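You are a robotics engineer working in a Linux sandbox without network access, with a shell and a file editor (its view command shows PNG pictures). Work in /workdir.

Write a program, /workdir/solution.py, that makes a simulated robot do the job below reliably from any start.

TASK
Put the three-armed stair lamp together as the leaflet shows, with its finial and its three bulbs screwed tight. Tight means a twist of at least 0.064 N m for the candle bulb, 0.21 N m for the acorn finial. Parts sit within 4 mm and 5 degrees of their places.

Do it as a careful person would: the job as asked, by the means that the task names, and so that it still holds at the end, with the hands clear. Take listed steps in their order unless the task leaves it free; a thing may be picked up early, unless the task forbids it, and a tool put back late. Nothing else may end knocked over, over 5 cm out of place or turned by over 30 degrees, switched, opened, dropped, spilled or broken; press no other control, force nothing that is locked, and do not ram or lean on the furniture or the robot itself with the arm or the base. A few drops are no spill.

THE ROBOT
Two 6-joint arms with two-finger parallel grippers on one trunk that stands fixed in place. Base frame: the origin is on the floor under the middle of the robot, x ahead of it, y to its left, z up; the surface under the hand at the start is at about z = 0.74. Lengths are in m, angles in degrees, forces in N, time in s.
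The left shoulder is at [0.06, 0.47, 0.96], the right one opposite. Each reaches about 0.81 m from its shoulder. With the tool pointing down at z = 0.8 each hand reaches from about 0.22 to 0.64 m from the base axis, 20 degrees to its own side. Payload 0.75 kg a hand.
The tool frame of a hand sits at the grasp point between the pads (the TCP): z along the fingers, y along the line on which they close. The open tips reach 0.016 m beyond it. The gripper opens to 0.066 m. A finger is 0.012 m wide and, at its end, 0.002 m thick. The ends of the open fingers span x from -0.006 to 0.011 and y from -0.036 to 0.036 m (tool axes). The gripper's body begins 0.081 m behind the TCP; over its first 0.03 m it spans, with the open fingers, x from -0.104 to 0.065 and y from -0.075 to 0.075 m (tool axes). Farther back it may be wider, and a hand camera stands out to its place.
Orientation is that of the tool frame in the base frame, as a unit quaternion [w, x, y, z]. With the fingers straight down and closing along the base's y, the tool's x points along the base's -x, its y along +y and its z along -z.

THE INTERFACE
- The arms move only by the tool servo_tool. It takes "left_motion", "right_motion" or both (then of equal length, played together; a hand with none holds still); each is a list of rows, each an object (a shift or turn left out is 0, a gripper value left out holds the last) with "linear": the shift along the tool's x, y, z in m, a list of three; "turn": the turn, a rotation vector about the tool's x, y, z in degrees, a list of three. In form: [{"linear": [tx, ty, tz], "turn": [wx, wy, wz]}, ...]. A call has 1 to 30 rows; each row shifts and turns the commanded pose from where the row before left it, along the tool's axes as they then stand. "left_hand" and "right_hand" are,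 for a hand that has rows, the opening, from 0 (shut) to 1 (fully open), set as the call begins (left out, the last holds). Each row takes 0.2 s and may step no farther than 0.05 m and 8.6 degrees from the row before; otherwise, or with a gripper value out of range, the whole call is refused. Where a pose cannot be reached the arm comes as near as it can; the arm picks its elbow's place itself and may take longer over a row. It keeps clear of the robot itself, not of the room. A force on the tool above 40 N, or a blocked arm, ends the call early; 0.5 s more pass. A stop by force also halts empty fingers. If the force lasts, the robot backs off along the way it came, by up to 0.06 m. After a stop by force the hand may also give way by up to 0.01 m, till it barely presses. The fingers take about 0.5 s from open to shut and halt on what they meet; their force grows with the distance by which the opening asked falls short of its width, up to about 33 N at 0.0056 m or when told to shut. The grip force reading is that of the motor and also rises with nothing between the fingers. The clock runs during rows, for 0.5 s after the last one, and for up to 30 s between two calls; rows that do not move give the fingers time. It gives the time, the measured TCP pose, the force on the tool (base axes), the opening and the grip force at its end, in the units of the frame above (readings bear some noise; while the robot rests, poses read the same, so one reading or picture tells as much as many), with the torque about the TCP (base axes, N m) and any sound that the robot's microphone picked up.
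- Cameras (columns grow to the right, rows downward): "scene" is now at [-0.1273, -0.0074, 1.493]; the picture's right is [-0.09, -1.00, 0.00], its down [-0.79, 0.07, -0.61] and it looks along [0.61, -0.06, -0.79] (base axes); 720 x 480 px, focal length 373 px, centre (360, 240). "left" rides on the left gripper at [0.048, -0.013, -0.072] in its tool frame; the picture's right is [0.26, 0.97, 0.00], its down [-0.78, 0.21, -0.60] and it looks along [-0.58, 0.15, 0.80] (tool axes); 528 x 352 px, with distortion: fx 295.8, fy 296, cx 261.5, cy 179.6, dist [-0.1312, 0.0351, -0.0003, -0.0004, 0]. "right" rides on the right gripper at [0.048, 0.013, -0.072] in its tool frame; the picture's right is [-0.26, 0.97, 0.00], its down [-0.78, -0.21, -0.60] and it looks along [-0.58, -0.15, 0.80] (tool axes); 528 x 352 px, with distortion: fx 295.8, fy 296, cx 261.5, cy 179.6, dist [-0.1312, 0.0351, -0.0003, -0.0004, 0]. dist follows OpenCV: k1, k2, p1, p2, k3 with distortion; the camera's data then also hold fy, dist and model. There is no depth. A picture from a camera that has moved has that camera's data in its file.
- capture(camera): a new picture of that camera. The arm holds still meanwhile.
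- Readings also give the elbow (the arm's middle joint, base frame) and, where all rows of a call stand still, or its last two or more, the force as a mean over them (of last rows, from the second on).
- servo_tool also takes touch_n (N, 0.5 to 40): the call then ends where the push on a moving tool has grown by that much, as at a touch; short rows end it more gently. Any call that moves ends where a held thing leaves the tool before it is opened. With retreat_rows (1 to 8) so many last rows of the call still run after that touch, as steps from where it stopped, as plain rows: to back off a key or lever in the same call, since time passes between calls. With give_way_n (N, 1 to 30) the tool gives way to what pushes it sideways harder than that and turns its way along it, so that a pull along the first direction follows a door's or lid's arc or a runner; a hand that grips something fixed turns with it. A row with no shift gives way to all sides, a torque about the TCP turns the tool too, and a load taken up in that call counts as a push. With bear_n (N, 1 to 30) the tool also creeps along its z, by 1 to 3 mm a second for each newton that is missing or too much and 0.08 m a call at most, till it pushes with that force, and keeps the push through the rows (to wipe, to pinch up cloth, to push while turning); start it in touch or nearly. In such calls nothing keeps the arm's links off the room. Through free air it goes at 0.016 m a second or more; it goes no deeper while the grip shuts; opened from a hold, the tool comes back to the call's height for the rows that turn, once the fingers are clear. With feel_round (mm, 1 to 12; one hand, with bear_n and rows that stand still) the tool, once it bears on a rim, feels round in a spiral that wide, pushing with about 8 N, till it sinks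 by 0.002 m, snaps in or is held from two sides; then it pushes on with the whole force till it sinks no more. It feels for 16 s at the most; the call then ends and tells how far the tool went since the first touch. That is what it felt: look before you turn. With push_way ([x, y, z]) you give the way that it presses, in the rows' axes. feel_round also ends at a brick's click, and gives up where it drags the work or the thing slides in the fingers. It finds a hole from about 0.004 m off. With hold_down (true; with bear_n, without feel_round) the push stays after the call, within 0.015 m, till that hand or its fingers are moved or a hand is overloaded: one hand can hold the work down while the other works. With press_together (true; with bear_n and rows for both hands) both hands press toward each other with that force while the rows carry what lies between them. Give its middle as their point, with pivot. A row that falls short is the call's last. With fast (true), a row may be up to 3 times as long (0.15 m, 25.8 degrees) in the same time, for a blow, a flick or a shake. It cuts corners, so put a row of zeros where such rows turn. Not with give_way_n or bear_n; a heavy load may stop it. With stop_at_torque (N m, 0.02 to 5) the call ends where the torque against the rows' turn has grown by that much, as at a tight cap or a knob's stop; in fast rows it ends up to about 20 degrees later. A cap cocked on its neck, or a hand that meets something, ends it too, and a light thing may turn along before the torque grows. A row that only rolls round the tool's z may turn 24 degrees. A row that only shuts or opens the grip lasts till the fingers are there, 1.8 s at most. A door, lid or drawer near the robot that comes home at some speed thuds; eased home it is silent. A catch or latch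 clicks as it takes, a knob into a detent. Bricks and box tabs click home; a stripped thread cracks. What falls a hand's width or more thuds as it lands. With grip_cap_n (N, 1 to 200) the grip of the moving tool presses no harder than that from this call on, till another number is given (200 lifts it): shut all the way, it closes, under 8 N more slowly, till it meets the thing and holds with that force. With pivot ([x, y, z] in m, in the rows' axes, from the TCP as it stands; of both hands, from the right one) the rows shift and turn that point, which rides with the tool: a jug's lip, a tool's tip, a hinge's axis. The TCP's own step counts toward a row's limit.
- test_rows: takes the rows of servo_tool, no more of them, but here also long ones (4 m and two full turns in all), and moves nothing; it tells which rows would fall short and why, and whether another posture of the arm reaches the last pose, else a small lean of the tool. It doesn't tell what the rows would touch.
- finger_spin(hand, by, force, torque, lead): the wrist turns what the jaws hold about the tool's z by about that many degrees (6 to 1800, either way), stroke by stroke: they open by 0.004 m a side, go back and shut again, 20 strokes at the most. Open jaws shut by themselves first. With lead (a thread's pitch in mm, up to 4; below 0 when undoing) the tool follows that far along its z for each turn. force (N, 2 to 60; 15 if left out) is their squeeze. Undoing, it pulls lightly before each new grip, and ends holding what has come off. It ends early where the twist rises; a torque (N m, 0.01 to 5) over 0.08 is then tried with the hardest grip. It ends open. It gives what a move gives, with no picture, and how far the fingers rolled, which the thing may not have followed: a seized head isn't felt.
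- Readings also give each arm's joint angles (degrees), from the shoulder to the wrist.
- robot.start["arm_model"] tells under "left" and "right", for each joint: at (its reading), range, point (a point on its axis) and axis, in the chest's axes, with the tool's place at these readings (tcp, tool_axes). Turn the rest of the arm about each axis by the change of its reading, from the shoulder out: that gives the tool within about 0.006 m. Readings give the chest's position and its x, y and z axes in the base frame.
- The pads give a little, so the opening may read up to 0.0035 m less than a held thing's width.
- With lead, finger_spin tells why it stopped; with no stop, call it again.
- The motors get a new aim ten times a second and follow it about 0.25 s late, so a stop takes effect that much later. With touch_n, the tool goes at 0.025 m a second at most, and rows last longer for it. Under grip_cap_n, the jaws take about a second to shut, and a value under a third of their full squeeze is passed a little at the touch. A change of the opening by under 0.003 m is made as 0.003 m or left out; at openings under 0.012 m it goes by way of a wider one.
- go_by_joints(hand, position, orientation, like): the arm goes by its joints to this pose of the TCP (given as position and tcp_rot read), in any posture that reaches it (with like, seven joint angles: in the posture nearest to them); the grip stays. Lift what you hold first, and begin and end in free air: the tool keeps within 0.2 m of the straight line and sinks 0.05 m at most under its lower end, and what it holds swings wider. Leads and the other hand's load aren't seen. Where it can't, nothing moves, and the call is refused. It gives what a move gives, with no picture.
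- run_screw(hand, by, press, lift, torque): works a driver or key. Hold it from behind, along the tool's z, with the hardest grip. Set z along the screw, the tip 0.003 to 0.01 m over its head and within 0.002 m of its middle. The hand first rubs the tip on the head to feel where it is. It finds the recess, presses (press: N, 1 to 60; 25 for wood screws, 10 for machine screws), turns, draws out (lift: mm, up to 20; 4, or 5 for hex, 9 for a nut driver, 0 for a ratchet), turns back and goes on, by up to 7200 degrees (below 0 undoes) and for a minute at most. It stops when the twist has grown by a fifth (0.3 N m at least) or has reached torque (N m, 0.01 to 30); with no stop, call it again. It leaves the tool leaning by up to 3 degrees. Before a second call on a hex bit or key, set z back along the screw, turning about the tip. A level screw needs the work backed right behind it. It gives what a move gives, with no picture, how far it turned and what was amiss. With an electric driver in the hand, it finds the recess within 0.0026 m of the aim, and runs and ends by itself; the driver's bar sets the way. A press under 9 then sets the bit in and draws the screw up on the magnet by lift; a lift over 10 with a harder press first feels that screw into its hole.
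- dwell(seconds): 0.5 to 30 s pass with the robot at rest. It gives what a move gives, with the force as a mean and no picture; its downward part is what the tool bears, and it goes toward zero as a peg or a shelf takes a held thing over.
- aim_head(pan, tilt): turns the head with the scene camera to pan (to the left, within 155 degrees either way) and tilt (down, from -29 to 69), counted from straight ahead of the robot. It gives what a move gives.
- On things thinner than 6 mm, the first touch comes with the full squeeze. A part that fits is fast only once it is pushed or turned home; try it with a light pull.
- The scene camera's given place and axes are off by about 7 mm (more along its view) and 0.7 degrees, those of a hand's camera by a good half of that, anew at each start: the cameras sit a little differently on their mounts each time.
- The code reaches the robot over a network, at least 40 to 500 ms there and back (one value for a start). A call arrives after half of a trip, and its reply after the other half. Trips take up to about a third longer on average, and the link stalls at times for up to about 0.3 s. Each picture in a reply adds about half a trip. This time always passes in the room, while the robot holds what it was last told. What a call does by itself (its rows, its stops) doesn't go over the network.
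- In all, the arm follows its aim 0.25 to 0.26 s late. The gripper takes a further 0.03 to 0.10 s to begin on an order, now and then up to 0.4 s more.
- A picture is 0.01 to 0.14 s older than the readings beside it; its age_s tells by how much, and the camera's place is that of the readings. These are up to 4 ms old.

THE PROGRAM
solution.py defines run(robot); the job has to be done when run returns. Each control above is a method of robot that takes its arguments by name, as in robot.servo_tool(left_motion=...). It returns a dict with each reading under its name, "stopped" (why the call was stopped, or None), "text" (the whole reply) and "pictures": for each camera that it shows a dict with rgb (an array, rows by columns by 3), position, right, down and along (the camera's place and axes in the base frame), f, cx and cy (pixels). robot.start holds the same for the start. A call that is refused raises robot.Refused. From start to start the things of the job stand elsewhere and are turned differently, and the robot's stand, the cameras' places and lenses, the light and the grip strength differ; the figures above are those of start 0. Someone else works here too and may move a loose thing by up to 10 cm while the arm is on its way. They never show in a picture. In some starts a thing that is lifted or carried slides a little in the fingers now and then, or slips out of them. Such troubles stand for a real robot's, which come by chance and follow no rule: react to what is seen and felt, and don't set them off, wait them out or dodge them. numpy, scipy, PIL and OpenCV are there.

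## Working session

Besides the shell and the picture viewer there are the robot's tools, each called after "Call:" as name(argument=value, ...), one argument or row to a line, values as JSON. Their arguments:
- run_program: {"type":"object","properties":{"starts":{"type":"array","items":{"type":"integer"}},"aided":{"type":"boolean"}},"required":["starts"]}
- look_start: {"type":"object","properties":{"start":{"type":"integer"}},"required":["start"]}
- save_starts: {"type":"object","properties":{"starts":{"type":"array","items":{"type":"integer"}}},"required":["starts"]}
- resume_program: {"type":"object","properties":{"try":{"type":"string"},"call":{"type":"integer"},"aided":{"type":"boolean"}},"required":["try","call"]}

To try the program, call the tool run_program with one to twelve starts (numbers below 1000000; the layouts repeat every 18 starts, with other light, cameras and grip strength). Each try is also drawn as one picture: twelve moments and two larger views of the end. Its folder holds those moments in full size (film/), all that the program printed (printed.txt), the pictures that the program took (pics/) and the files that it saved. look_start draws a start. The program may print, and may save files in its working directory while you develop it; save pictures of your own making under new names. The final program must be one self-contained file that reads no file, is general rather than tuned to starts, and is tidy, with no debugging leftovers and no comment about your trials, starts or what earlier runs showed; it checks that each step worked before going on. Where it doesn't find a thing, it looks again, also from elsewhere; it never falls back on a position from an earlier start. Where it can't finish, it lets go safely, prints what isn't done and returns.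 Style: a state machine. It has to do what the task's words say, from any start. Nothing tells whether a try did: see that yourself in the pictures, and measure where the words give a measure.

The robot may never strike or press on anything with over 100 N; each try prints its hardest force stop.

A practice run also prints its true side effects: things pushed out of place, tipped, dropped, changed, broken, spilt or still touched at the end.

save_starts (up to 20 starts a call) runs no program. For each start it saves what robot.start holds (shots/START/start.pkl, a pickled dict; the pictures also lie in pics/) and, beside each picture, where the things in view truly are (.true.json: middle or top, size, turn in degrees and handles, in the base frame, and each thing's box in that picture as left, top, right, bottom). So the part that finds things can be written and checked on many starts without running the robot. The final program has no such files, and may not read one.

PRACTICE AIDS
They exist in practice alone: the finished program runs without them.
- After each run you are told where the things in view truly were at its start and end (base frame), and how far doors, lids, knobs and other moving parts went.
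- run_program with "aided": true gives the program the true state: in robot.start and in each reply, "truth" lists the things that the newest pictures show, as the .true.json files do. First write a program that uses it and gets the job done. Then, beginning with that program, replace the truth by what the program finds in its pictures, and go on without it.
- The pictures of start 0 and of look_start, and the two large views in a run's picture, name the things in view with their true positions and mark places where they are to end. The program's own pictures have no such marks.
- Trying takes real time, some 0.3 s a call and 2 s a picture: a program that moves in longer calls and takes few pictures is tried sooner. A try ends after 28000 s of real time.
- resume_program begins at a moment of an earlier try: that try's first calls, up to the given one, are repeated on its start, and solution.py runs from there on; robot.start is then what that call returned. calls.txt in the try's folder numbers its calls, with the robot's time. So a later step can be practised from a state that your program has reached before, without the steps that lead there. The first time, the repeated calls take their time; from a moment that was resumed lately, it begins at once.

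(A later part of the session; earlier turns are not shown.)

```bash
cd /workdir && cat src/a_math.py src/b_arm.py src/c_solid.py
```

```text
import cv2
import numpy as np
from scipy import ndimage
from scipy.spatial import ConvexHull
from scipy.spatial.transform import Rotation

cv2.setNumThreads(1)

MM = 0.001
DEG = np.pi / 180
TABLE_Z = 0.74
UP = np.array([0.0, 0.0, 1.0])


class Trouble(Exception):
    """A step did not go as planned."""


class Refusal(Trouble):
    """The robot would not do as asked; nothing has moved."""


# ---------------------------------------------------------------- poses

def unit(v):
    v = np.asarray(v, float)
    return v / np.maximum(np.linalg.norm(v, axis=-1, keepdims=True), 1e-12)


def norm(v):
    return float(np.linalg.norm(v))


def wrap(angle):
    return (angle + np.pi) % (2 * np.pi) - np.pi


def exp(turn):
    return Rotation.from_rotvec(turn).as_matrix()


def log(R):
    return Rotation.from_matrix(R).as_rotvec()


def pose(R=None, p=(0, 0, 0)):
    T = np.eye(4)
    if R is not None:
        T[:3, :3] = R
    T[:3, 3] = p
    return T


def shift(x=0.0, y=0.0, z=0.0):
    return pose(None, (x, y, z))


def spin(axis, angle):
    """Pose (or stack of poses) turned about the axis 0, 1 or 2."""
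    c, s = np.cos(angle), np.sin(angle)
    T = np.zeros(np.shape(angle) + (4, 4)) + np.eye(4)
    i, j = (axis + 1) % 3, (axis + 2) % 3
    T[..., i, i], T[..., i, j], T[..., j, i], T[..., j, j] = c, -s, s, c
    return T


def rx(angle):
    return spin(0, angle)


def ry(angle):
    return spin(1, angle)


def rz(angle):
    return spin(2, angle)


def inv(T):
    out = np.zeros_like(T)
    out[..., :3, :3] = np.swapaxes(T[..., :3, :3], -1, -2)
    out[..., :3, 3] = -np.einsum('...ij,...j->...i', out[..., :3, :3], T[..., :3, 3])
    out[..., 3, 3] = 1
    return out


def apply(T, points):
    points = np.asarray(points, float)
    if T.ndim == 2:
        return points @ T[:3, :3].T + T[:3, 3]
    return points @ np.swapaxes(T[..., :3, :3], -1, -2) + T[..., None, :3, 3]


def moved(T, by):
    return pose(T[:3, :3], T[:3, 3] + by)


def turned(T, turn, about):
    """T turned by a rotation vector about a point, both in the outer frame."""
    R = exp(turn)
    return pose(R, about - R @ about) @ T


def swing(a, b):
    """The shortest rotation vector that takes direction a to direction b."""
    axis = np.cross(unit(a), unit(b))
    angle = np.arctan2(norm(axis), unit(a) @ unit(b))
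    if norm(axis) < 1e-9:
        axis = np.cross(a, (0.6, 0.8, 0.1))
    return unit(axis) * angle


def along(direction, origin=(0, 0, 0)):
    """A pose whose z axis has this direction."""
    return pose(exp(swing(UP, direction)), origin)


def twist(x):
    """Pose of a small step: three turns, then three shifts."""
    return pose(exp(x[:3]), x[3:6])


def untwist(T):
    return np.r_[log(T[:3, :3]), T[:3, 3]]


def adjoint(T):
    """Takes a small step in the frame T to the same step in the outer frame."""
    A = np.zeros((6, 6))
    A[:3, :3] = A[3:, 3:] = T[:3, :3]
    A[3:, :3] = np.cross(T[:3, 3], T[:3, :3].T).T
    return A


def blend(A, B, part):
    turn = log(B[:3, :3] @ A[:3, :3].T)
    return pose(exp(turn * part) @ A[:3, :3], A[:3, 3] + part * (B[:3, 3] - A[:3, 3]))


def gap(A, B):
    """Distance and angle between two poses."""
    return norm(A[:3, 3] - B[:3, 3]), norm(log(A[:3, :3].T @ B[:3, :3]))


def lean(T):
    return float(np.arccos(np.clip(T[2, 2], -1, 1)))


def heading(v):
    return float(np.arctan2(v[1], v[0]))


def nearest_rotation(M):
    u, _, vt = np.linalg.svd(M)
    return u @ vt


def from_reading(position, quaternion):
    return pose(Rotation.from_quat(np.roll(quaternion, -1)).as_matrix(), position)


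def from_picture(picture):
    return pose(nearest_rotation(np.array([picture[k] for k in ('right', 'down', 'along')]).T), picture['position'])


# ---------------------------------------------------------------- the arms' kinematics

UPPER_ARM, ELBOW_OFFSET, FOREARM, WRIST_TO_TCP = 0.3, 0.05955, 0.3, 0.1998
JOINT_LOW = np.array([-168, -98, 22, -165, -99, -168]) * DEG
JOINT_HIGH = np.array([168, 66, 172, 165, 120, 168]) * DEG
FULL_OPENING = 0.066
TOOL_DOWN = ry(np.pi)


def shoulder(side):
    return np.array([0.06, 0.47 * side, 0.96])


def links(side, q):
    """The frames after each of the six joints, for one posture or a stack of them."""
    frame, frames = shift(*shoulder(side)), []
    for step in (rz(-side * q[..., 0]), ry(q[..., 1]), shift(ELBOW_OFFSET, 0, UPPER_ARM) @ ry(q[..., 2]),
                 shift(z=FOREARM) @ rz(-side * q[..., 3]), ry(q[..., 4]),
                 rz(-side * q[..., 5]) @ shift(z=WRIST_TO_TCP)):
        frame = frame @ step
        frames.append(frame)
    return frames


def joint_twists(side, q):
    """Columns: the tool's turn about the base's origin and its shift, per radian of each joint."""
    frames = links(side, q)
    axes = np.array([f[:3, 1] if j in (1, 2, 4) else -side * f[:3, 2] for j, f in enumerate(frames)])
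    return np.hstack([axes, np.cross([f[:3, 3] for f in frames], axes)]).T


def postures(side, T):
    """Both wrist solutions for each tool pose, as (..., 2, 6); NaN where the wrist is out of reach."""
    d = T[..., :3, 3] - WRIST_TO_TCP * T[..., :3, 2] - shoulder(side)
    span, upper = np.linalg.norm(d, axis=-1), np.hypot(UPPER_ARM, ELBOW_OFFSET)
    azimuth, slope = np.arctan2(d[..., 1], d[..., 0]), np.arccos(d[..., 2] / span)
    with np.errstate(invalid='ignore'):
        above = np.arccos((upper ** 2 + span ** 2 - FOREARM ** 2) / (2 * upper * span))
        below = np.arccos((FOREARM ** 2 + span ** 2 - upper ** 2) / (2 * FOREARM * span))
    lift = slope - above - np.arctan2(ELBOW_OFFSET, UPPER_ARM)
    M = inv(rz(azimuth) @ ry(slope + below)) @ T
    roll, twirl = np.arctan2(M[..., 1, 2], M[..., 0, 2]), np.arctan2(M[..., 2, 1], -M[..., 2, 0])
    bend = np.arccos(np.clip(M[..., 2, 2], -1, 1))
    return np.stack([np.stack([-side * azimuth, lift, slope + below - lift, wrap(flip - side * roll),
                               sign * bend, wrap(flip - side * twirl)], -1)
                     for flip, sign in ((0, 1), (np.pi, -1))], -2)


def within_limits(q):
    return np.all((q > JOINT_LOW) & (q < JOINT_HIGH), -1)


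def tool_facing(yaw, pitch=0.0, roll=0.0):
    """Tool orientation with its camera looking toward yaw and its fingers swung up that way by pitch."""
    return rz(yaw) @ ry(-np.asarray(pitch)) @ TOOL_DOWN @ rz(roll)


# ---------------------------------------------------------------- solids

GREEN, BRASS, WOOD, WHITE, BROWN, BLACK, STEEL = range(7)
EDGE_STEP = 1.2 * MM
CUBE = np.array([(x, y, z) for x in (-1, 1) for y in (-1, 1) for z in (-1, 1)])


def steps(length, spacing=EDGE_STEP, least=1):
    n = max(least, int(np.ceil(length / spacing - 0.01)))
    return (np.arange(n) + 0.5) / n


def edge_rows(point, tangent, face_a, face_b, convex, sharp):
    """Edge samples: point, tangent, the normals of the two faces, and two flags."""
    shape = np.broadcast_shapes(*(np.shape(v) for v in (point, tangent, face_a, face_b)))
    columns = [np.broadcast_to(v, shape).reshape(-1, 3) for v in (point, tangent, face_a, face_b)]
    return np.hstack(columns + [np.tile([convex, sharp], (len(columns[0]), 1))])


class Lathe:
    """A turned solid. The outline (radius, height in mm) runs out along the bottom and in along the top."""

    hollow = False

    def __init__(self, outline, material, T=np.eye(4), sides=48):
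        self.outline = np.array(outline, float) * MM
        self.material, self.T, self.sides = material, T, sides

    def edges(self):
        def ring(r, z, angle):
            r, z, angle = np.broadcast_arrays(r, z, angle)
            return np.stack([r * np.cos(angle), r * np.sin(angle), z], -1)

        corners = self.outline
        runs = np.roll(corners, -1, 0) - corners
        normals = unit(runs[:, ::-1] * [1, -1])
        seams = 2 * np.pi * np.arange(self.sides)[:, None] / self.sides
        half = np.pi / self.sides
        rows = []
        for (r, z), run, before, after in zip(corners, runs, np.roll(normals, 1, 0), normals):
            if r > 0:
                angle = 2 * np.pi * steps(2 * np.pi * r, least=16)
                rows.append(edge_rows(ring(r, z, angle), ring(1, 0, angle + np.pi / 2), ring(*before, angle),
                                      ring(*after, angle), before[0] * after[1] > before[1] * after[0],
                                      before @ after < 0.75))
            if after[0] > 0.05:
                t = steps(norm(run))
                rows.append(edge_rows(ring(r + t * run[0], z + t * run[1], seams), ring(*unit(run), seams),
                                      ring(*after, seams - half), ring(*after, seams + half), 1, 0))
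        return np.vstack(rows)

    def pieces(self):
        out = rz(np.arange(12) * np.pi / 6)[:, :3, 0]
        return [np.vstack([r0 * out + z0 * UP, r1 * out + z1 * UP])
                for (r0, z0), (r1, z1) in zip(self.outline, self.outline[1:]) if z1 > z0]

    def distance(self, points):
        points = apply(inv(self.T), points)
        r, z = np.hypot(points[:, 0], points[:, 1]), points[:, 2]
        best, inside = np.full(len(r), 1.0), np.zeros(len(r), bool)
        for (r0, z0), (r1, z1) in zip(self.outline, np.roll(self.outline, -1, 0)):
            if r0 == 0 and r1 == 0:
                continue
            dr, dz = r1 - r0, z1 - z0
            t = np.clip(((r - r0) * dr + (z - z0) * dz) / (dr * dr + dz * dz), 0, 1)
            best = np.minimum(best, (r - r0 - t * dr) ** 2 + (z - z0 - t * dz) ** 2)
            if dz:
                inside ^= ((z0 > z) != (z1 > z)) & (r < r0 + (z - z0) * dr / dz)
        return np.sqrt(best) * np.where(inside, -1, 1)


class Block:
    """A box between the given limits in mm; as a hollow, it is cut out of the other solids."""

    def __init__(self, x, y, z, material, T=np.eye(4), hollow=False):
        limits = np.array([x, y, z], float) * MM
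        self.half = (limits[:, 1] - limits[:, 0]) / 2
        self.material, self.T, self.hollow = material, T @ shift(*limits.mean(1)), hollow

    def edges(self):
        axes, rows = np.eye(3), []
        for k in range(3):
            run = (2 * steps(2 * self.half[k]) - 1)[:, None] * self.half[k] * axes[k]
            for a in (axes[k - 1], -axes[k - 1]):
                for b in (axes[k - 2], -axes[k - 2]):
                    points = run + (a + b) * self.half
                    if self.hollow:
                        rows.append(edge_rows(points, axes[k], a, -b, 1, 1))
                        rows.append(edge_rows(points, axes[k], b, -a, 1, 1))
                    else:
                        rows.append(edge_rows(points, axes[k], a, b, 1, 1))
        return np.vstack(rows)

    def pieces(self):
        return [CUBE * self.half]

    def distance(self, points):
        q = np.abs(apply(inv(self.T), points)) - self.half


class Wedge:
    """A solid between two level rectangles, each given as (x0, x1, y0, y1, z) in mm."""

    hollow = False

    def __init__(self, low, high, material, T=np.eye(4)):
        self.material, self.T = material, T
        self.corners = np.array([[(x0, y0, z), (x1, y0, z), (x1, y1, z), (x0, y1, z)]
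                                 for x0, x1, y0, y1, z in (low, high)], float) * MM
        bottom, top = self.corners
        self.sides = unit(np.cross(np.roll(bottom, -1, 0) - bottom, top - bottom))

    def edges(self):
        bottom, top = self.corners
        rows = []
        for k in range(4):
            for a, b, face in ((bottom[k], top[k], self.sides[k - 1]), (bottom[k], bottom[k - 3], -UP),
                               (top[k], top[k - 3], UP)):
                rows.append(edge_rows(a + steps(norm(b - a), 0.6 * MM)[:, None] * (b - a), unit(b - a),
                                      self.sides[k], face, 1, 1))
        return np.vstack(rows)

    def pieces(self):
        return [self.corners.reshape(8, 3)]

    def distance(self, points):
        points = apply(inv(self.T), points)
        bottom, top = self.corners
        planes = np.c_[points @ self.sides.T - np.sum(self.sides * bottom, 1),
                       bottom[0, 2] - points[:, 2], points[:, 2] - top[0, 2]]
        return planes.max(1)


class Bore:
    """A round blind hole, cut from above out of the other solids; sizes in mm."""

    hollow = True

    def __init__(self, radius, floor, mouth, material, T):
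        self.radius, self.floor, self.mouth = radius * MM, floor * MM, mouth * MM
        self.material, self.T = material, T

    def edges(self):
        out = rz(2 * np.pi * steps(2 * np.pi * self.radius))[:, :3, 0]
        return edge_rows(out * self.radius + self.mouth * UP, np.cross(UP, out), UP, -out, 1, 1)

    def distance(self, points):
        points = apply(inv(self.T), points)
        return np.maximum(np.hypot(points[:, 0], points[:, 1]) - self.radius, self.floor - points[:, 2])


def tube(path, radius, material):
    """Round-ended pieces along a path of (x, z) points in mm."""
    pieces = []
    for (x0, z0), (x1, z1) in zip(path, path[1:]):
        length = np.hypot(x1 - x0, z1 - z0)
        cap = [(radius * np.sin(a), radius * np.cos(a)) for a in np.arange(4) * np.pi / 6]
        outline = [(r, -h) for r, h in cap] + [(r, length + h) for r, h in cap[::-1]]
        pieces.append(Lathe(outline, material, along((x1 - x0, 0, z1 - z0), (x0 * MM, 0, z0 * MM)), 32))
    return pieces


class Shape:
    """A part made of solids, with its edges, a distance field and sample points on its skin."""

    def __init__(self, solids, grid=1.0 * MM, roughness=0.05 * MM):
        self.solids, self.roughness = solids, roughness
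        rows = self.raw_edges()
        rows = rows[self.real_edges(rows)]
        self.point, self.tangent, self.face_a, self.face_b = (rows[:, i:i + 3] for i in (0, 3, 6, 9))
        self.convex, self.sharp, self.material = rows[:, 12] > 0, rows[:, 13] > 0, rows[:, 14].astype(int)
        low, high = self.point.min(0), self.point.max(0)
        self.centre = (low + high) / 2
        self.radius = float(np.linalg.norm(self.point - self.centre, axis=1).max())
        spaced = np.unique(np.rint(self.point / (4 * grid)), axis=0, return_index=True)[1]
        spaced = np.random.default_rng(0).permutation(spaced)
        self.skin, self.skin_material = self.point[spaced], self.material[spaced]
        self.pieces = [apply(solid.T, piece) for solid in solids if not solid.hollow for piece in solid.pieces()]
        self.grid, self.origin = grid, low - 4 * MM
        size = np.ceil((high + 4 * MM - self.origin) / grid).astype(int) + 1
        layer = np.indices(size[1:]).reshape(2, -1).T
        self.field = np.array([self.exact_distance(self.origin + grid * np.c_[np.full(len(layer), i), layer])
                               for i in range(size[0])], np.float32).reshape(size)

    def raw_edges(self):
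        rows = []
        for solid in self.solids:
            e = solid.edges()
            vectors = (e[:, 3:12].reshape(-1, 3) @ solid.T[:3, :3].T).reshape(-1, 9)
            rows.append(np.c_[apply(solid.T, e[:, :3]), vectors, e[:, 12:], np.full(len(e), solid.material)])
        return np.vstack(rows)

    def real_edges(self, rows):
        """Those samples that lie on the skin, with air outside both their faces."""
        point, a, b = rows[:, :3], rows[:, 6:9], rows[:, 9:12]
        inward = np.where(rows[:, 12:13] > 0, -0.3 * MM, 0.3 * MM)
        keep = self.exact_distance(point - 0.3 * MM * unit(a + b)) < 0
        for first, second in ((a, b), (b, a)):
            beside = inward * unit(second - first * np.sum(first * second, 1, keepdims=True)) * rows[:, 13:14]
            keep &= self.exact_distance(point + 0.3 * MM * first + beside) > 0.1 * MM
        return keep

    def exact_distance(self, points):
        best = np.full(len(points), 1.0)
        for solid in self.solids:
            d = solid.distance(points)
            best = np.maximum(best, -d) if solid.hollow else np.minimum(best, d)
        return best

    def distance(self, points):
        """Distance from the skin (below 0 inside); outside the field it is estimated from its border."""
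        cells = (points.reshape(-1, 3) - self.origin) / self.grid
        clipped = np.clip(cells, 0, np.array(self.field.shape) - 1)
        inner = ndimage.map_coordinates(self.field, clipped.T, order=1, prefilter=False)
        outer = np.linalg.norm(cells - clipped, axis=1) * self.grid
        far = np.sqrt(np.maximum(inner - 4 * MM, 0) ** 2 + (outer + 4 * MM) ** 2)
        return np.where(outer > 0, np.maximum(far, inner), inner).reshape(points.shape[:-1])

    def blocks(self, points, eye, start=1.5 * MM):
        """Whether the part stands between each point and the eye (all in the part's frame)."""
        way = unit(eye - points)
        middle = np.sum((self.centre - points) * way, 1)
        chord = self.radius ** 2 - np.sum((self.centre - points) ** 2, 1) + middle ** 2
        chord = np.sqrt(np.maximum(chord, 0))
        t = np.maximum(middle - chord, start)
        end = np.minimum(middle + chord, np.linalg.norm(eye - points, axis=1))
        hit = np.zeros(len(points), bool)
        live = np.flatnonzero(t < end)
        while len(live):
            d = self.distance(points[live] + t[live, None] * way[live])
            hit[live[d < -0.15 * MM]] = True
            t[live] += np.maximum(d, 1.5 * MM)
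            live = live[(t[live] < end[live]) & ~hit[live]]
        return hit
```

```bash
cd /workdir && cat src/d_parts.py src/f_belief.py
```

```text
# ---------------------------------------------------------------- the parts (sizes in mm)

HUB_TOP, ROD_TOP, ARM_SPAN, SOCKET_TOP = 87.3, 188.0, 108.85, 117.2
SLOTS = [rz(k * 2 * np.pi / 3) for k in range(3)]
BULB_HOLES = [shift(x * MM) for x in (-70, 0, 70)]
ARM_POCKETS = [shift(x * MM, -49.8 * MM) for x in (-80, 0, 80)]
YAWS = 24


def foot_solids():
    solids = [Lathe([(0, 0), (70, 0), (70, 7.1), (56, 15.4), (21.9, 25.6), (14.8, 38.4), (14.3, 47.8), (12.4, 54.2),
                     (29.1, 54.9), (37.9, 61.1), (37.9, HUB_TOP), (0, HUB_TOP)], BRASS, sides=64)]
    for T in SLOTS:
        for top, beyond in ((HUB_TOP, 37.9), (HUB_TOP + 30, 58)):
            solids += [Block((12.7, 28.7), (-8, 8), (64, top), BRASS, T, hollow=True),
                       Block((26.7, beyond), (-4.8, 4.8), (75.4, top), BRASS, T, hollow=True)]
    return solids + [Lathe([(0, 85), (3.8, 85), (3.8, 186.5), (2.8, ROD_TOP), (0, ROD_TOP)], STEEL)]


def arm_solids():
    """The origin is the middle of the socket's top; the square block lies toward -x."""
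    bend = [(-82.3, -35.4), (-60.5, -35.4), (-42, -58.6), (-16.3, -59.8), (-1.1, -51.7), (0, -39.5)]
    return [Block((-96, -80.3), (-7.8, 7.8), (-50.7, -29.9), BRASS), *tube(bend, 4.1, BRASS),
            Lathe([(0, -39.5), (5, -39.5), (10.6, -31.5), (26.8, -30), (26.8, -21.3), (25, -21.3), (25, -29),
                   (0, -29)], BRASS),
            Lathe([(0, -30), (10.6, -30), (10.6, 0), (6.3, 0), (6.3, -15), (0, -15)], WHITE)]


def cover_solids():
    return [Lathe([(4.3, 0), (39, 0), (39, 4.5), (30, 7.1), (12.4, 15), (12.7, 24.3), (10.9, 28), (4.3, 28)], BRASS,
                  sides=64)]


def column_solids():
    return [Lathe([(4.3, 0), (13.9, 0), (13.9, 3.4), (9.5, 10.4), (12.6, 34), (8.5, 50.6), (13, 55.7), (13.8, 60),
                   (4.3, 60)], BROWN)]


def finial_solids():
    return [Lathe([(0, 14), (4.3, 14), (4.3, 0), (9.7, 0), (9.7, 3.8), (6.6, 5.8), (13.3, 10.1), (14.4, 17.5),
                   (12.9, 26.1), (8, 33.7), (0, 38)], BRASS)]


def bulb_solids():
    return [Lathe([(0, 0), (3.5, 0), (5.4, 1.6), (5.4, 14.6), (0, 14.6)], STEEL),
            Lathe([(0, 13.6), (7.9, 13.6), (12.3, 23.3), (13.5, 35.7), (12.9, 43.7), (8.8, 60.4), (2, 71.6), (0, 74)],
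                  WHITE)]


def shade_solids():
    outside = [(22.8, 0), (23.3, 10), (27.5, 22.4), (29, 34.2), (28.6, 53.2), (27.2, 64.9), (29.5, 80)]
    return [Lathe(outside + [(r - 2.7, z) for r, z in outside[::-1]], WHITE)]


def bulb_holder_solids():
    return [Block((-100, 100), (-22, 22), (0, 20), WOOD)] + [Bore(6.5, 5, 20, WOOD, T) for T in BULB_HOLES]


def arm_holder_solids():
    solids = [Block((-118, 118), (-69, 69), (0, 6.7), WOOD)]
    for T in ARM_POCKETS:
        solids += [Block((-15.1, 15.1), (-15.1, 15.1), (5.7, 34.1), WOOD, T),
                   Block((-9, 9), (-9, 9), (12, 34.1), WOOD, T, hollow=True),
                   Block((-9, 9), (-9, 9), (12, 43), WOOD, T, hollow=True),
                   Block((-6.1, 6.1), (52.9, 65.1), (5.7, 11.4), WOOD, T)]
    return solids


def leaflet_solids():
    """The origin is the middle of the lower front edge; the sheet leans toward +x."""
    return [Wedge((0, 193, -210, 210, 0), (149, 193, -210, 210, 262), WHITE)]


def finger_solids():
    half = FULL_OPENING / MM / 2
    return [Wedge((-21.1, 19.8, half + 4.9, half + 24.6, -40), (-1.7, 8.2, half - 0.26, half + 1.32, 16), BLACK),
            Wedge((-21.1, 19.8, -half - 24.6, -half - 4.9, -40), (-1.7, 8.2, -half - 1.32, -half + 0.26, 16), BLACK)]


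def resting(shape, up):
    """The pose on the table in which this direction of the shape points up, its middle over the origin."""
    T = pose(exp(swing(up, UP))) @ shift(*-shape.centre)
    return shift(z=-apply(T, shape.point)[:, 2].min()) @ T


class Kind:
    """A sort of thing: its shape, the ways in which it rests, and the grasps that suit it.

    Each hold gives a height on the thing's axis, how far beyond the TCP that point lies, the width there (all mm),
    and the least and greatest tilt of the hand from the axis (degrees). An arm can also be held by its block.
    A screwed part needs a torque, and sinks by its thread, a lead for each turn.
    """

    def __init__(self, name, solids, count, grid=1.0, ups=(UP,), holds=(), squeeze=200, is_round=True,
                 torque=0.0, lead=0.0, thread=0.0, roughness=0.15):
        self.name, self.count, self.is_round, self.squeeze = name, count, is_round, squeeze
        self.torque, self.lead, self.thread = torque, lead, thread * MM
        self.shape = Shape(solids, grid * MM, roughness * MM)
        self.material = np.bincount(self.shape.material).argmax()
        self.rests = [resting(self.shape, up) for up in ups]
        self.is_part = bool(holds)
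        self.choose_probes()
        self.yaw_step = np.clip(10 * MM / self.shape.radius, 4 * DEG, 20 * DEG)
        rows = [(0, 0, height, 0, 0, depth, width, pitch, yaw) for height, depth, width, least, most in holds
                for pitch in np.arange(-135, 136, 7.5) if least <= abs(pitch) <= most
                for yaw in np.arange(YAWS) * 360 / YAWS]
        if name == 'arm':
            rows += [(-88.1, 0, -34.5, 3.2, 0, 14, 15.6, pitch, 180) for pitch in (5, 10, 15, 20, 25)]
        rows = np.reshape(rows, (-1, 9)) * np.r_[[MM] * 7, DEG, DEG]
        self.points, self.width, self.pitch, self.yaw = rows[:, :3], *rows[:, 6:].T
        self.grasps = tool_facing(self.yaw, self.pitch)
        self.grasps[:, :3, 3] = self.points - np.einsum('nij,nj->ni', self.grasps[:, :3, :3], rows[:, 3:6])

    def choose_probes(self):
        """Points whose colours tell of the thing; one of them, the mark, is tried first."""
        coloured = np.flatnonzero(self.shape.skin_material != STEEL)[:120]
        around = self.shape.skin[coloured, None] + np.mgrid[-2:3, -2:3, -2:3].reshape(3, -1).T * MM
        self.probes = around[np.arange(len(around)), np.argmin(self.shape.distance(around), 1)]
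        self.probe_material = self.shape.skin_material[coloured]
        self.probe_weight = np.full(len(coloured), 1 / len(coloured))
        self.mark = self.probes[np.argmin(np.linalg.norm(self.probes - self.shape.centre, axis=1))]
        if self.name in ('arm', 'shade'):
            self.mark = np.array([-88, 0, -35] if self.name == 'arm' else [27, 0, 74]) * MM
        if self.name == 'leaflet':
            border = [(y, 0.0) for y in np.linspace(-0.2, 0.2, 14)]
            border += [(y, z) for y in (-0.21, 0.21) for z in np.linspace(0.02, 0.24, 8)]
            sheet = np.array([(0.568 * z, y, z) for y, z in border])
            inward = unit(np.array([(0.568 * (z == 0), -y * (z > 0), z == 0) for y, z in border]))
            self.probes = np.vstack([sheet + k * MM * inward for k in (6, 14, -6, -14)])
            self.probe_material, self.probe_weight = WHITE, np.repeat([1, 1, -1, -1], len(sheet)) / len(self.probes)
            self.mark = self.probes.mean(0)

    def yaws(self, rest):
        """The turns about the upright in which a rest looks different."""
        if self.is_round and lean(rest) < 1 * DEG:
            return [0.0]
        least, most = {'leaflet': (-32, 33), 'foot': (0, 120), 'bulb holder': (0, 180)}.get(self.name, (0, 360))
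        return np.arange(least * DEG, most * DEG, self.yaw_step)

    def rest_error(self, degrees, millimetres):
        """Turns and shifts by which a thing may differ from a rest, given those in the table's plane."""
        tilt, height = {'arm': (8, 6), 'bulb': (2, 1), 'finial': (8, 1), 'leaflet': (1, 1)}.get(self.name, (0.15, 0.2))
        return np.r_[np.array([tilt, tilt, degrees]) * DEG, np.array([millimetres, millimetres, height]) * MM]

    def stable_rests(self):
        """The rests in which a thing of this kind can be left on the table."""
        return {'arm': self.rests[1:3], 'shade': self.rests[:1], 'column': self.rests[:1]}.get(self.name, self.rests)


def catalogue():
    side, nearly_side = (-1, 0, 0), (-1, 0, 0.07)
    fallen = [(x, sign * y, z) for x, y, z in ((0.04, 0.82, 0.57), (0.2, 0.98, 0), (0.21, 0.77, -0.6))
              for sign in (1, -1)]
    kinds = [
        Kind('leaflet', leaflet_solids(), 1, grid=6, is_round=False, roughness=3),
        Kind('arm holder', arm_holder_solids(), 1, grid=2, is_round=False),
        Kind('bulb holder', bulb_holder_solids(), 1, grid=2, is_round=False),
        Kind('foot', foot_solids(), 1, grid=1.5, holds=[(104, 8, 7.6, 30, 60)], is_round=False),
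        Kind('shade', shade_solids(), 3, ups=(UP, nearly_side), holds=[(66, 4, 58, 0, 45), (45, 4, 58, 30, 60)],
             squeeze=16, roughness=0.6),
        Kind('arm', arm_solids(), 3, ups=(UP, *fallen), holds=[(-10, 7, 21.2, 0, 75)], is_round=False),
        Kind('cover', cover_solids(), 1, holds=[(23, 9.5, 25, 0, 45)]),
        Kind('bulb', bulb_solids(), 3, ups=(nearly_side,), holds=[(36, 9, 27, 0, 135)], squeeze=16,
             torque=0.085, lead=2.8, thread=2.8),
        Kind('column', column_solids(), 1, ups=(UP, side), holds=[(48, 2, 27, 0, 30), (34, 9, 25, 30, 135)]),
        Kind('finial', finial_solids(), 1, ups=(side, UP), holds=[(18, 9, 28.6, 0, 135)],
             torque=0.27, lead=1.25, thread=8.0)]
    return {kind.name: kind for kind in kinds}


# ---------------------------------------------------------------- what is believed, and how firmly

class Belief:
    """A Kalman filter over the errors of arms, cameras and things. Each owner has six entries in it."""

    SIZE = 6 * 32

    def __init__(self):
        self.owners = []
        self.P = np.zeros((self.SIZE, self.SIZE))

    def enrol(self, owner):
        self.owners.append(owner)
        return slice(6 * len(self.owners) - 6, 6 * len(self.owners))

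    def surprise(self, H, values, noise):
        return float(values @ np.linalg.solve(H @ self.P @ H.T + noise, values))

    def update(self, H, values, noise):
        HP = H @ self.P
        gain = np.linalg.solve(HP @ H.T + noise, HP).T
        self.P -= gain @ HP
        self.P = (self.P + self.P.T) / 2
        for owner, step in zip(self.owners, (gain @ values).reshape(-1, 6)):
            owner.correct(step)

    def fade(self, slot, kept):
        self.P[slot] *= kept
        self.P[:, slot] *= kept


class Angles:
    """Errors of an arm's six joints."""

    def __init__(self, belief, degrees):
        self.belief, self.slot = belief, belief.enrol(self)
        self.value, self.variance = np.zeros(6), np.diag((np.array(degrees) * DEG) ** 2)
        belief.P[self.slot, self.slot] = self.variance

    def correct(self, step):
        self.value = self.value + step

    def fade(self, kept):
        self.value = self.value * kept
        self.belief.fade(self.slot, kept)
        self.belief.P[self.slot, self.slot] += (1 - kept ** 2) * self.variance


class Body:
    """Something with an uncertain pose on a parent: a hand, another body, or None for the room."""

    def __init__(self, belief, local, parent=None):
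        self.belief, self.slot = belief, belief.enrol(self)
        self.local, self.parent = local, parent

    @property
    def T(self):
        return self.local if self.parent is None else self.parent.T @ self.local

    def jacobian(self):
        """Its small step in the base frame, per entry of the belief."""
        J = np.zeros((6, Belief.SIZE)) if self.parent is None else self.parent.jacobian()
        J[:, self.slot] += adjoint(self.T)
        return J

    def against(self, other):
        """Its small step in its own frame as seen from another, per entry of the belief."""
        return adjoint(inv(self.T)) @ (self.jacobian() - (0 if other is None else other.jacobian()))

    def correct(self, step):
        self.local = self.local @ twist(step)

    def covariance(self, degrees, millimetres, frame):
        """The covariance, in its own frame, of turns and shifts of these sizes along a frame's axes."""
        root = adjoint(inv(self.T) @ frame) * np.r_[np.ones(3) * degrees * DEG, np.ones(3) * millimetres * MM]
        return root @ root.T

    def loosen(self, degrees, millimetres, frame):
        self.belief.P[self.slot, self.slot] += self.covariance(degrees, millimetres, frame)

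    def put(self, local, parent=None):
        """Sets the pose anew, as certain and unrelated to all else."""
        self.local, self.parent = local, parent
        self.belief.fade(self.slot, 0)

    def pass_to(self, parent):
        """Changes the parent; the pose and what is known about it stay."""
        J, P, T = self.against(parent), self.belief.P, self.T
        P[self.slot] = J @ P
        P[:, self.slot] = P @ J.T
        self.local, self.parent = T if parent is None else inv(parent.T) @ T, parent

    def pull(self, goal, degrees, millimetres, frame, other=None):
        """Takes in that it lies at the goal pose, this closely along a frame's axes, as seen from another."""
        error = np.r_[np.ones(3) * degrees * DEG, np.ones(3) * millimetres * MM]
        H = adjoint(inv(frame) @ self.T) @ self.against(other)
        self.belief.update(H, untwist(inv(frame) @ goal @ inv(self.T) @ frame), np.diag(error ** 2))


class Thing(Body):
    """A part of the lamp, a holder or the leaflet."""

    def __init__(self, belief, kind):
        super().__init__(belief, np.eye(4))
        self.kind, self.shape = kind, kind.shape
        self.known = self.checked = self.tight = False
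        self.misses = self.troubles = 0
        self.seat = self.grip = None

    @property
    def place(self):
        return Place(self.local, self.parent, self.seat.depth if self.seat else 0.0, gate=0.0)

    @property
    def in_lamp(self):
        return self.known and self.seat is not None and self.seat.in_lamp

    @property
    def doubtful(self):
        """Whether it needs a close look: a part that has had none, or a thing that pictures keep missing."""
        return (self.kind.is_part and not self.checked) or (self.misses >= 3 and not self.in_lamp)

    def plays(self):
        """Covariances of ever larger moves that it may have made unnoticed."""
        if self.grip is not None:
            frame = pose(self.parent.T[:3, :3], apply(self.T, self.grip))
            return [self.covariance(size * np.array([0.4, 1, 0.4]), size * np.array([0.4, 0.1, 0.4]), frame)
                    for size in (2, 6, 15)]
        return [self.covariance(degrees, millimetres, self.level_frame)
                for degrees, millimetres in ((1, 1), (np.array([3, 3, 6]), 4))]

    @property
    def middle(self):
        return apply(self.T, self.shape.centre)

    @property
    def level_frame(self):
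        return shift(*self.middle)
```

```bash
cd /workdir && cat src/g_hand.py src/i_find.py
```

```text
# ---------------------------------------------------------------- the hands

FRICTION = np.array([0.22, 0.47, 0.25, 0.12, 0.12, 0.18]) * DEG
SAG = np.array([0.0, 0.9, 0.5, 0.0, 0.1, 0.0]) * DEG
FREE_TORQUE = np.array([1.0, 1.7, 2.0, 0.45, 1.6, 0.3])
PARKED = np.array([5, -25, 115, 0, 80, 0]) * DEG
STILL = {'linear': [0.0, 0.0, 0.0]}


def finger_section(z):
    """The limits x0, x1, y0, y1 of the finger on the +y side at depth z, y counted from its pad (mm)."""
    return np.array([-1.7, 8.2, -0.26, 1.32]) + (16 - z) / 56 * np.array([-19.4, 11.6, 5.16, 23.28])


def finger_balls():
    balls = [(x, 16, z, 14) for x in (-10, 5, 20) for z in (-53, -69)]
    for z in (15.2, 12, 8, 3, -3, -10, -18, -27, -38):
        x0, x1, y0, y1 = finger_section(z)
        r = (y1 - y0) / 2
        balls += [(x, y0 + r, z, r) for x in np.linspace(x0 + 0.8 * r, x1 - 0.8 * r, 3)]
    return np.array(balls) * MM


FINGER_BALLS = finger_balls()
BODY_BALLS = MM * np.array([(x, y, -96, 17) for x in (-9, 9) for y in range(-63, 64, 21)]
                           + [(x, y, z, 19) for x in (-92, -68) for y in (-10, 10) for z in (-114, -138)]
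                           + [(53, -13, -85, 19), (53, 13, -85, 19), (33, 0, -100, 20), (-40, 0, -125, 22),
                              (0, 0, -130, 33), (0, 0, -165, 33), (0, 0, -200, 38)])


def gripper_balls(opening):
    """Balls (x, y, z, radius) that cover the gripper, in the tool frame."""
    finger = FINGER_BALLS + (0, opening / 2, 0, 0)
    return np.vstack([BODY_BALLS, finger, finger * (1, -1, 1, 1)])


def limb_balls(frames):
    """Centres of seven balls along the forearm, from the elbow on, and of five along the upper arm."""
    return np.concatenate([apply(frames[2], np.outer(np.linspace(0, 0.26, 7), UP)),
                           apply(frames[1], np.outer(np.linspace(0.05, 0.3, 5), UP))], -2)


LIMB_RADII = np.r_[[0.04] * 5, [0.032] * 2, [0.045] * 5]


class Hand:
    """One arm: its readings, the errors in them, and the aim that its motors hold."""

    def __init__(self, belief, call, start, name):
        self.name, self.call = name, call
        self.side = 1 if name == 'left' else -1
        self.base = Body(belief, np.eye(4))
        self.base.loosen(0.15, 2, shift(*shoulder(self.side)))
        self.offset = Angles(belief, (1.2, 1.5, 1.5, 3, 3, 3))
        self.play = Angles(belief, (0.08, 0.08, 0.1, 0.15, 0.15, 0.15))
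        self.q = None
        self.read(start)
        self.given_mount = inv(links(self.side, self.q)[-1]) @ from_picture(start['pictures'][name])
        self.camera = Body(belief, self.given_mount, self)
        self.camera.loosen(0.35, 3.5, self.camera.T)
        self.fingers = Body(belief, np.eye(4), self)
        self.sag, self.slack, self.aim = SAG, np.zeros(6), self.q - SAG
        self.load = None

    # -- where it is

    def read(self, reply):
        self.opening = reply[self.name + '_grip_width']
        self.take_reading(np.delete(reply[self.name + '_joint angles'], 2) * DEG, 0.03 * DEG,
                          from_reading(reply[self.name + '_position'], reply[self.name + '_tcp_rot']))
        force = np.array(reply[self.name + '_contact_force'])
        moment = reply[self.name + '_moment'] + np.cross(reply[self.name + '_position'], force)
        self.effort = np.abs(joint_twists(self.side, self.q).T @ np.r_[moment, force] / FREE_TORQUE).max()

    def read_picture(self, picture):
        self.take_reading(self.q, 0.3 * DEG, from_picture(picture) @ inv(self.given_mount))

    def take_reading(self, q, roughly, T):
        """Joint angles that agree best with the rounded angles q and the tool pose T."""
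        F = links(self.side, q)[-1]
        scale = np.r_[[0.03 * DEG] * 3, [0.05 * MM] * 3]
        rows = np.vstack([adjoint(inv(F)) @ joint_twists(self.side, q) / scale[:, None], np.eye(6) / roughly])
        q = q + np.linalg.lstsq(rows, np.r_[untwist(inv(F) @ T) / scale, np.zeros(6)], rcond=None)[0]
        if self.q is not None:
            self.play.fade(np.exp(-norm((q - self.q) * (1, 1, 1, 0.5, 0.5, 0.3)) / (30 * DEG)))
        self.q = q

    def frames(self, q):
        return [self.base.T @ f for f in links(self.side, q + self.offset.value + self.play.value)]

    @property
    def T(self):
        return self.frames(self.q)[-1]

    def jacobian(self):
        J = self.base.jacobian()
        joints = adjoint(self.base.T) @ joint_twists(self.side, self.q + self.offset.value + self.play.value)
        J[:, self.offset.slot] = J[:, self.play.slot] = joints
        return J

    def postures(self, T):
        """The joint readings at which the tool truly has these poses."""
        return postures(self.side, inv(self.base.T) @ T) - self.offset.value - self.play.value

    def posture_near(self, T, q):
        found = q + wrap(self.postures(T) - q)
        return found[np.argmin(np.nan_to_num(np.abs(found - q).sum(1), nan=99))]

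    def balls(self):
        frames, gripper = self.frames(self.q), gripper_balls(self.opening)
        return np.vstack([apply(frames[-1], gripper[:, :3]), limb_balls(frames)]), np.r_[gripper[:, 3], LIMB_RADII]

    # -- moving

    @property
    def rest(self):
        """The posture in which the arm would stand if it touched nothing."""
        return self.aim + self.sag - self.slack

    def lead(self, q):
        """The aim that takes the joints to a posture against their sag and friction."""
        return q - self.sag + np.clip(self.slack + 25 * (q - self.rest), -FRICTION, FRICTION)

    def note_aim(self, aim):
        self.slack = np.clip(self.slack + aim - self.aim, -FRICTION, FRICTION)
        self.aim = aim

    def learn_sag(self):
        self.sag = np.clip(self.q + self.slack - self.aim, SAG - 3 * DEG, SAG + 3 * DEG)

    def arrive_freely(self):
        """After a move through free air the joints should bear no more than their friction."""
        if self.effort > 2.2:
            raise Trouble(f'the {self.name} hand has run into something')
        self.learn_sag()

    def lose_aim(self):
        """After a stop the robot aims at where it stands."""
        self.slack, self.aim = np.zeros(6), self.q

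    def jump(self, q):
        """Goes by the joints to a posture, through free air."""
        aim = self.lead(q)
        T = links(self.side, aim)[-1]
        try:
            reply = self.call('go_by_joints', hand=self.name, position=T[:3, 3].tolist(),
                              orientation=np.roll(Rotation.from_matrix(T[:3, :3]).as_quat(), 1).tolist(),
                              like=np.insert(aim / DEG, 2, 0).tolist())
            self.note_aim(aim)
        except Refusal:
            count = 2 + int(np.abs(aim - self.aim).sum() / (4 * DEG))
            reply = self.send([self.row_to(step) for step in np.linspace(self.aim, aim, count)[1:]] + [STILL])
        if reply['stopped'] or np.abs(self.q - q).max() > 6 * DEG:
            self.lose_aim()
            raise Trouble(f'the {self.name} arm did not get where it was sent: {reply["stopped"]}')
        self.arrive_freely()

    def row_to(self, aim):
        step = inv(links(self.side, self.aim)[-1]) @ links(self.side, aim)[-1]
        self.note_aim(aim)
        turn = log(step[:3, :3]) / DEG
        return {'linear': step[:3, 3].tolist(), 'turn': (turn * (norm(turn) > 1e-4)).tolist()}

    def send(self, rows, **more):
        for first in range(0, len(rows), 30):
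            try:
                reply = self.call('servo_tool', **{self.name + '_motion': rows[first:first + 30]}, **more)
                if reply['stopped']:
                    raise Trouble(f'the {self.name} hand was stopped: {reply["stopped"]}')
            except Trouble:
                self.lose_aim()
                raise
        return reply

    def follow(self, poses, free=True):
        """Takes the tool through poses that lie a row apart."""
        path = [self.rest]
        for T in poses:
            path.append(self.posture_near(T, path[-1]))
        if np.isnan(path).any() or np.abs(np.diff(path, axis=0)).max() > 25 * DEG:
            raise Trouble(f'the {self.name} arm cannot follow that path')
        self.send([self.row_to(self.lead(q)) for q in path[1:]] + [STILL])
        if free:
            self.arrive_freely()

    def glide(self, goal, pace=20 * MM, free=True, point=(0, 0, 0)):
        """Turns the tool to a pose while a point of it goes along a straight line, at most pace per row."""
        start, goal = self.frames(self.rest)[-1] @ shift(*point), goal @ shift(*point)
        distance, angle = gap(start, goal)
        count = int(max(np.ceil(distance / pace), np.ceil(angle / min(5 * DEG, pace / 0.12)), 1))
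        self.follow([blend(start, goal, (k + 1) / count) @ inv(shift(*point)) for k in range(count)], free)

    def slide(self, point, path, free=True):
        """Takes a point of the tool through nearby places without turning the aim, which would unsettle the wrist."""
        rows = []
        for goal in path:
            aimed, here = links(self.side, self.aim)[-1], apply(self.frames(self.rest)[-1], point)
            per_shift = np.linalg.solve(joint_twists(self.side, self.aim), np.eye(6)[:, 3:])
            moves = (adjoint(shift(*-here)) @ joint_twists(self.side, self.rest + self.offset.value))[3:]
            d = np.zeros(3)
            for _ in range(150):
                wanted = self.slack + per_shift @ d
                turn = wanted - np.clip(wanted, -FRICTION, FRICTION)
                d = np.clip(d + 0.4 * (goal - here - moves @ turn), -18 * MM, 18 * MM)
            aim = self.aim + wrap(postures(self.side, moved(aimed, d)) - self.aim)[int(self.aim[4] < 0)]
            if np.isnan(aim).any():
                break
            rows.append(self.row_to(aim))
        self.send(rows + [STILL, STILL])
        if len(rows) < len(path):
            raise Trouble(f'the {self.name} arm is at the end of its reach')
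        if free:
            self.arrive_freely()

    def slide_to(self, point, goal, pace=4 * MM, free=True):
        here = apply(self.frames(self.rest)[-1], point)
        self.slide(point, np.linspace(here, goal, 2 + int(norm(goal - here) / pace))[1:], free)

    def settle(self, goal, point=(0, 0, 0), within=0.6 * MM, tries=5):
        """Brings the tool to a pose, judged at a point of it."""
        for attempt in range(tries):
            off = apply(goal, point) - apply(self.T, point)
            if gap(self.T, goal)[1] > 1.0 * DEG * (1 + attempt / 4) or norm(off) > 6 * MM:
                self.glide(goal, 8 * MM)
            elif norm(off * (1, 1, 0.6)) > within:
                self.slide_to(point, apply(goal, point))

    def relax(self):
        """Takes the strain out of an arm that presses on something."""
        aim = self.q - self.sag
        self.send([self.row_to(self.aim + (aim - self.aim) / left) for left in (3, 2, 1)])
        self.slack = np.zeros(6)

    def set_opening(self, opening, squeeze=200):
        self.send([STILL] * (3 if opening else 7), **{self.name + '_hand': float(np.clip(opening / FULL_OPENING, 0, 1))},
                  grip_cap_n=squeeze)


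# ---------------------------------------------------------------- finding things

class Search:
    """Finds things in one view by trying their rests all over the table."""

    def __init__(self, world, view):
        self.world, self.view = world, view
        self.evidence = view.share - np.float32(0.45)
        self.evidence[(view.robot_depth < 9) | ~world.table_in(view)] = 0
        self.evidence[[0, -1]] = self.evidence[:, [0, -1]] = 0
        for thing in world.known():
            self.explain(thing)

    def explain(self, thing):
        """What a known thing covers speaks for no other; only holders and the leaflet leave room before them."""
        kind = thing.kind
        covered = np.any([self.view.covered_by(apply(thing.T, piece), 4 if kind.name == 'leaflet' else 1)[0]
                          for piece in kind.shape.pieces], 0)
        if kind.material == WOOD:
            self.evidence[covered, BRASS] -= 0.6 * np.maximum(self.evidence[covered, WOOD], 0)
        self.evidence[covered, slice(None) if kind.is_part else kind.material] = -0.05

    def colour_score(self, kind, poses, offsets=np.zeros((1, 3))):
        """For each pose and each shift of it, how well the colours under the shape suit it."""
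        points = apply(poses, kind.probes)[:, None] + offsets[:, None]
        return self.evidence[(*self.view.cells(self.view.pixels(points)), kind.probe_material)] @ kind.probe_weight

    def guesses(self, kind, centre, radius, count):
        """The poses, unlike each other, that suit the colours best."""
        step = np.clip(kind.shape.radius / 16, 2.5 * MM, 8 * MM)
        grid = np.mgrid[0.15:0.9:step, -0.8:0.8:step, 0:1].reshape(3, -1).T
        in_reach = np.hypot(grid[:, 0] - shoulder(1)[0], np.abs(grid[:, 1]) - shoulder(1)[1]) < 0.76
        grid = grid[(np.linalg.norm(grid[:, :2] - centre[:2], axis=1) < radius) & (in_reach | (not kind.is_part))]
        promising = cv2.dilate(np.ascontiguousarray(self.evidence[..., kind.material]), np.ones((3, 3))) > 0.05
        poses, scores = [], []
        for rest in kind.rests:
            mark = apply(rest, kind.mark)
            spots = grid[promising[self.view.cells(self.view.pixels(grid + (TABLE_Z + mark[2]) * UP))]]
            for yaw in kind.yaws(rest) if len(spots) else ():
                T = shift(z=TABLE_Z) @ rz(yaw) @ shift(*-mark[:2]) @ rest
                score = self.colour_score(kind, T[None], spots)[0]
                for k in np.argsort(-score)[:200]:
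                    poses.append(moved(T, spots[k]))
                    scores.append(score[k])
        if not poses:
            return []
        poses, scores, chosen = np.array(poses), np.array(scores), []
        ends = kind.shape.radius * np.vstack([np.zeros(3), np.eye(3)[2 if kind.is_round else 0:]])
        ends = apply(poses, kind.shape.centre + ends)
        while len(chosen) < count and scores.max() > 0.03:
            best = np.argmax(scores)
            chosen.append(poses[best])
            scores[np.linalg.norm(ends - ends[best], axis=2).max(1) < min(0.6 * kind.shape.radius, 0.025)] = -1
        return chosen

    def quality(self, kind, fit):
        """How well a fit is borne out by edges, by the colours inside it and by those around it; at most about 1."""
        if fit is None or fit.edges < Fit.LEAST_EDGES:
            return 0.0
        inside = self.colour_score(kind, fit.T[None])[0, 0]
        contrast = fit.contour.outline_score(fit.T, np.zeros((1, 6)), 2)[0]
        return 0.5 * fit.support + min(0.6 * inside, 3 * inside - 0.2) + 0.3 * contrast - 0.003 * fit.surprise

    def best(self, thing, centre=np.zeros(2), radius=9.0, count=8):
        """The quality and the fit of the likeliest pose for a thing."""
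        kind, world, fits = thing.kind, self.world, []
        J = self.view.camera.jacobian()
        camera_spread = J @ world.belief.P @ J.T
        likely = [T for T in [thing.T] + [place.T for place in free_places(world, thing)]
                  if norm(T[:2, 3] - centre[:2]) < radius and T[2, 3] > TABLE_Z - 5 * MM]
        for T in self.guesses(kind, centre, radius, count) + likely:
            middle, into = apply(T, kind.shape.centre), adjoint(inv(T))
            mirages = world.mirages if self.view.camera is world.eye else []
            if not any(name == kind.name and norm(middle - spot) < 0.025 for name, spot in mirages):
                root = into @ adjoint(shift(*middle)) * kind.rest_error(kind.yaw_step / DEG / 2, 3)
                spread = root @ root.T + into @ camera_spread @ into.T
                others = world.in_front_of(self.view, thing, T)
                fits.append(best_fit(self.view, kind.shape, T, spread, others, kind.is_round, world.rng))
        return max(((self.quality(kind, fit), fit) for fit in fits), key=lambda pair: pair[0], default=(0.0, None))

    def find(self, thing, least, centre=np.zeros(2), radius=9.0):
        """Adopts the likeliest pose for a thing, if its quality is at least so high."""
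        quality, fit = self.best(thing, centre, radius)
        say('find', thing.kind.name, self.world.things.index(thing), quality, fit and apply(fit.T, thing.shape.centre) / MM)
        if quality > least:
            self.adopt(thing, fit)
        return thing.known

    def adopt(self, thing, fit):
        """Takes it that a thing lies on the table as fitted."""
        thing.put(fit.guess)
        error = thing.kind.rest_error(20, 20)
        thing.loosen(error[:3] / DEG, error[3:] / MM, thing.level_frame)
        thing.known, thing.checked, thing.misses, thing.seat = True, False, 0, None
        self.world.learn(self.view, thing, fit)
        self.explain(thing)
```

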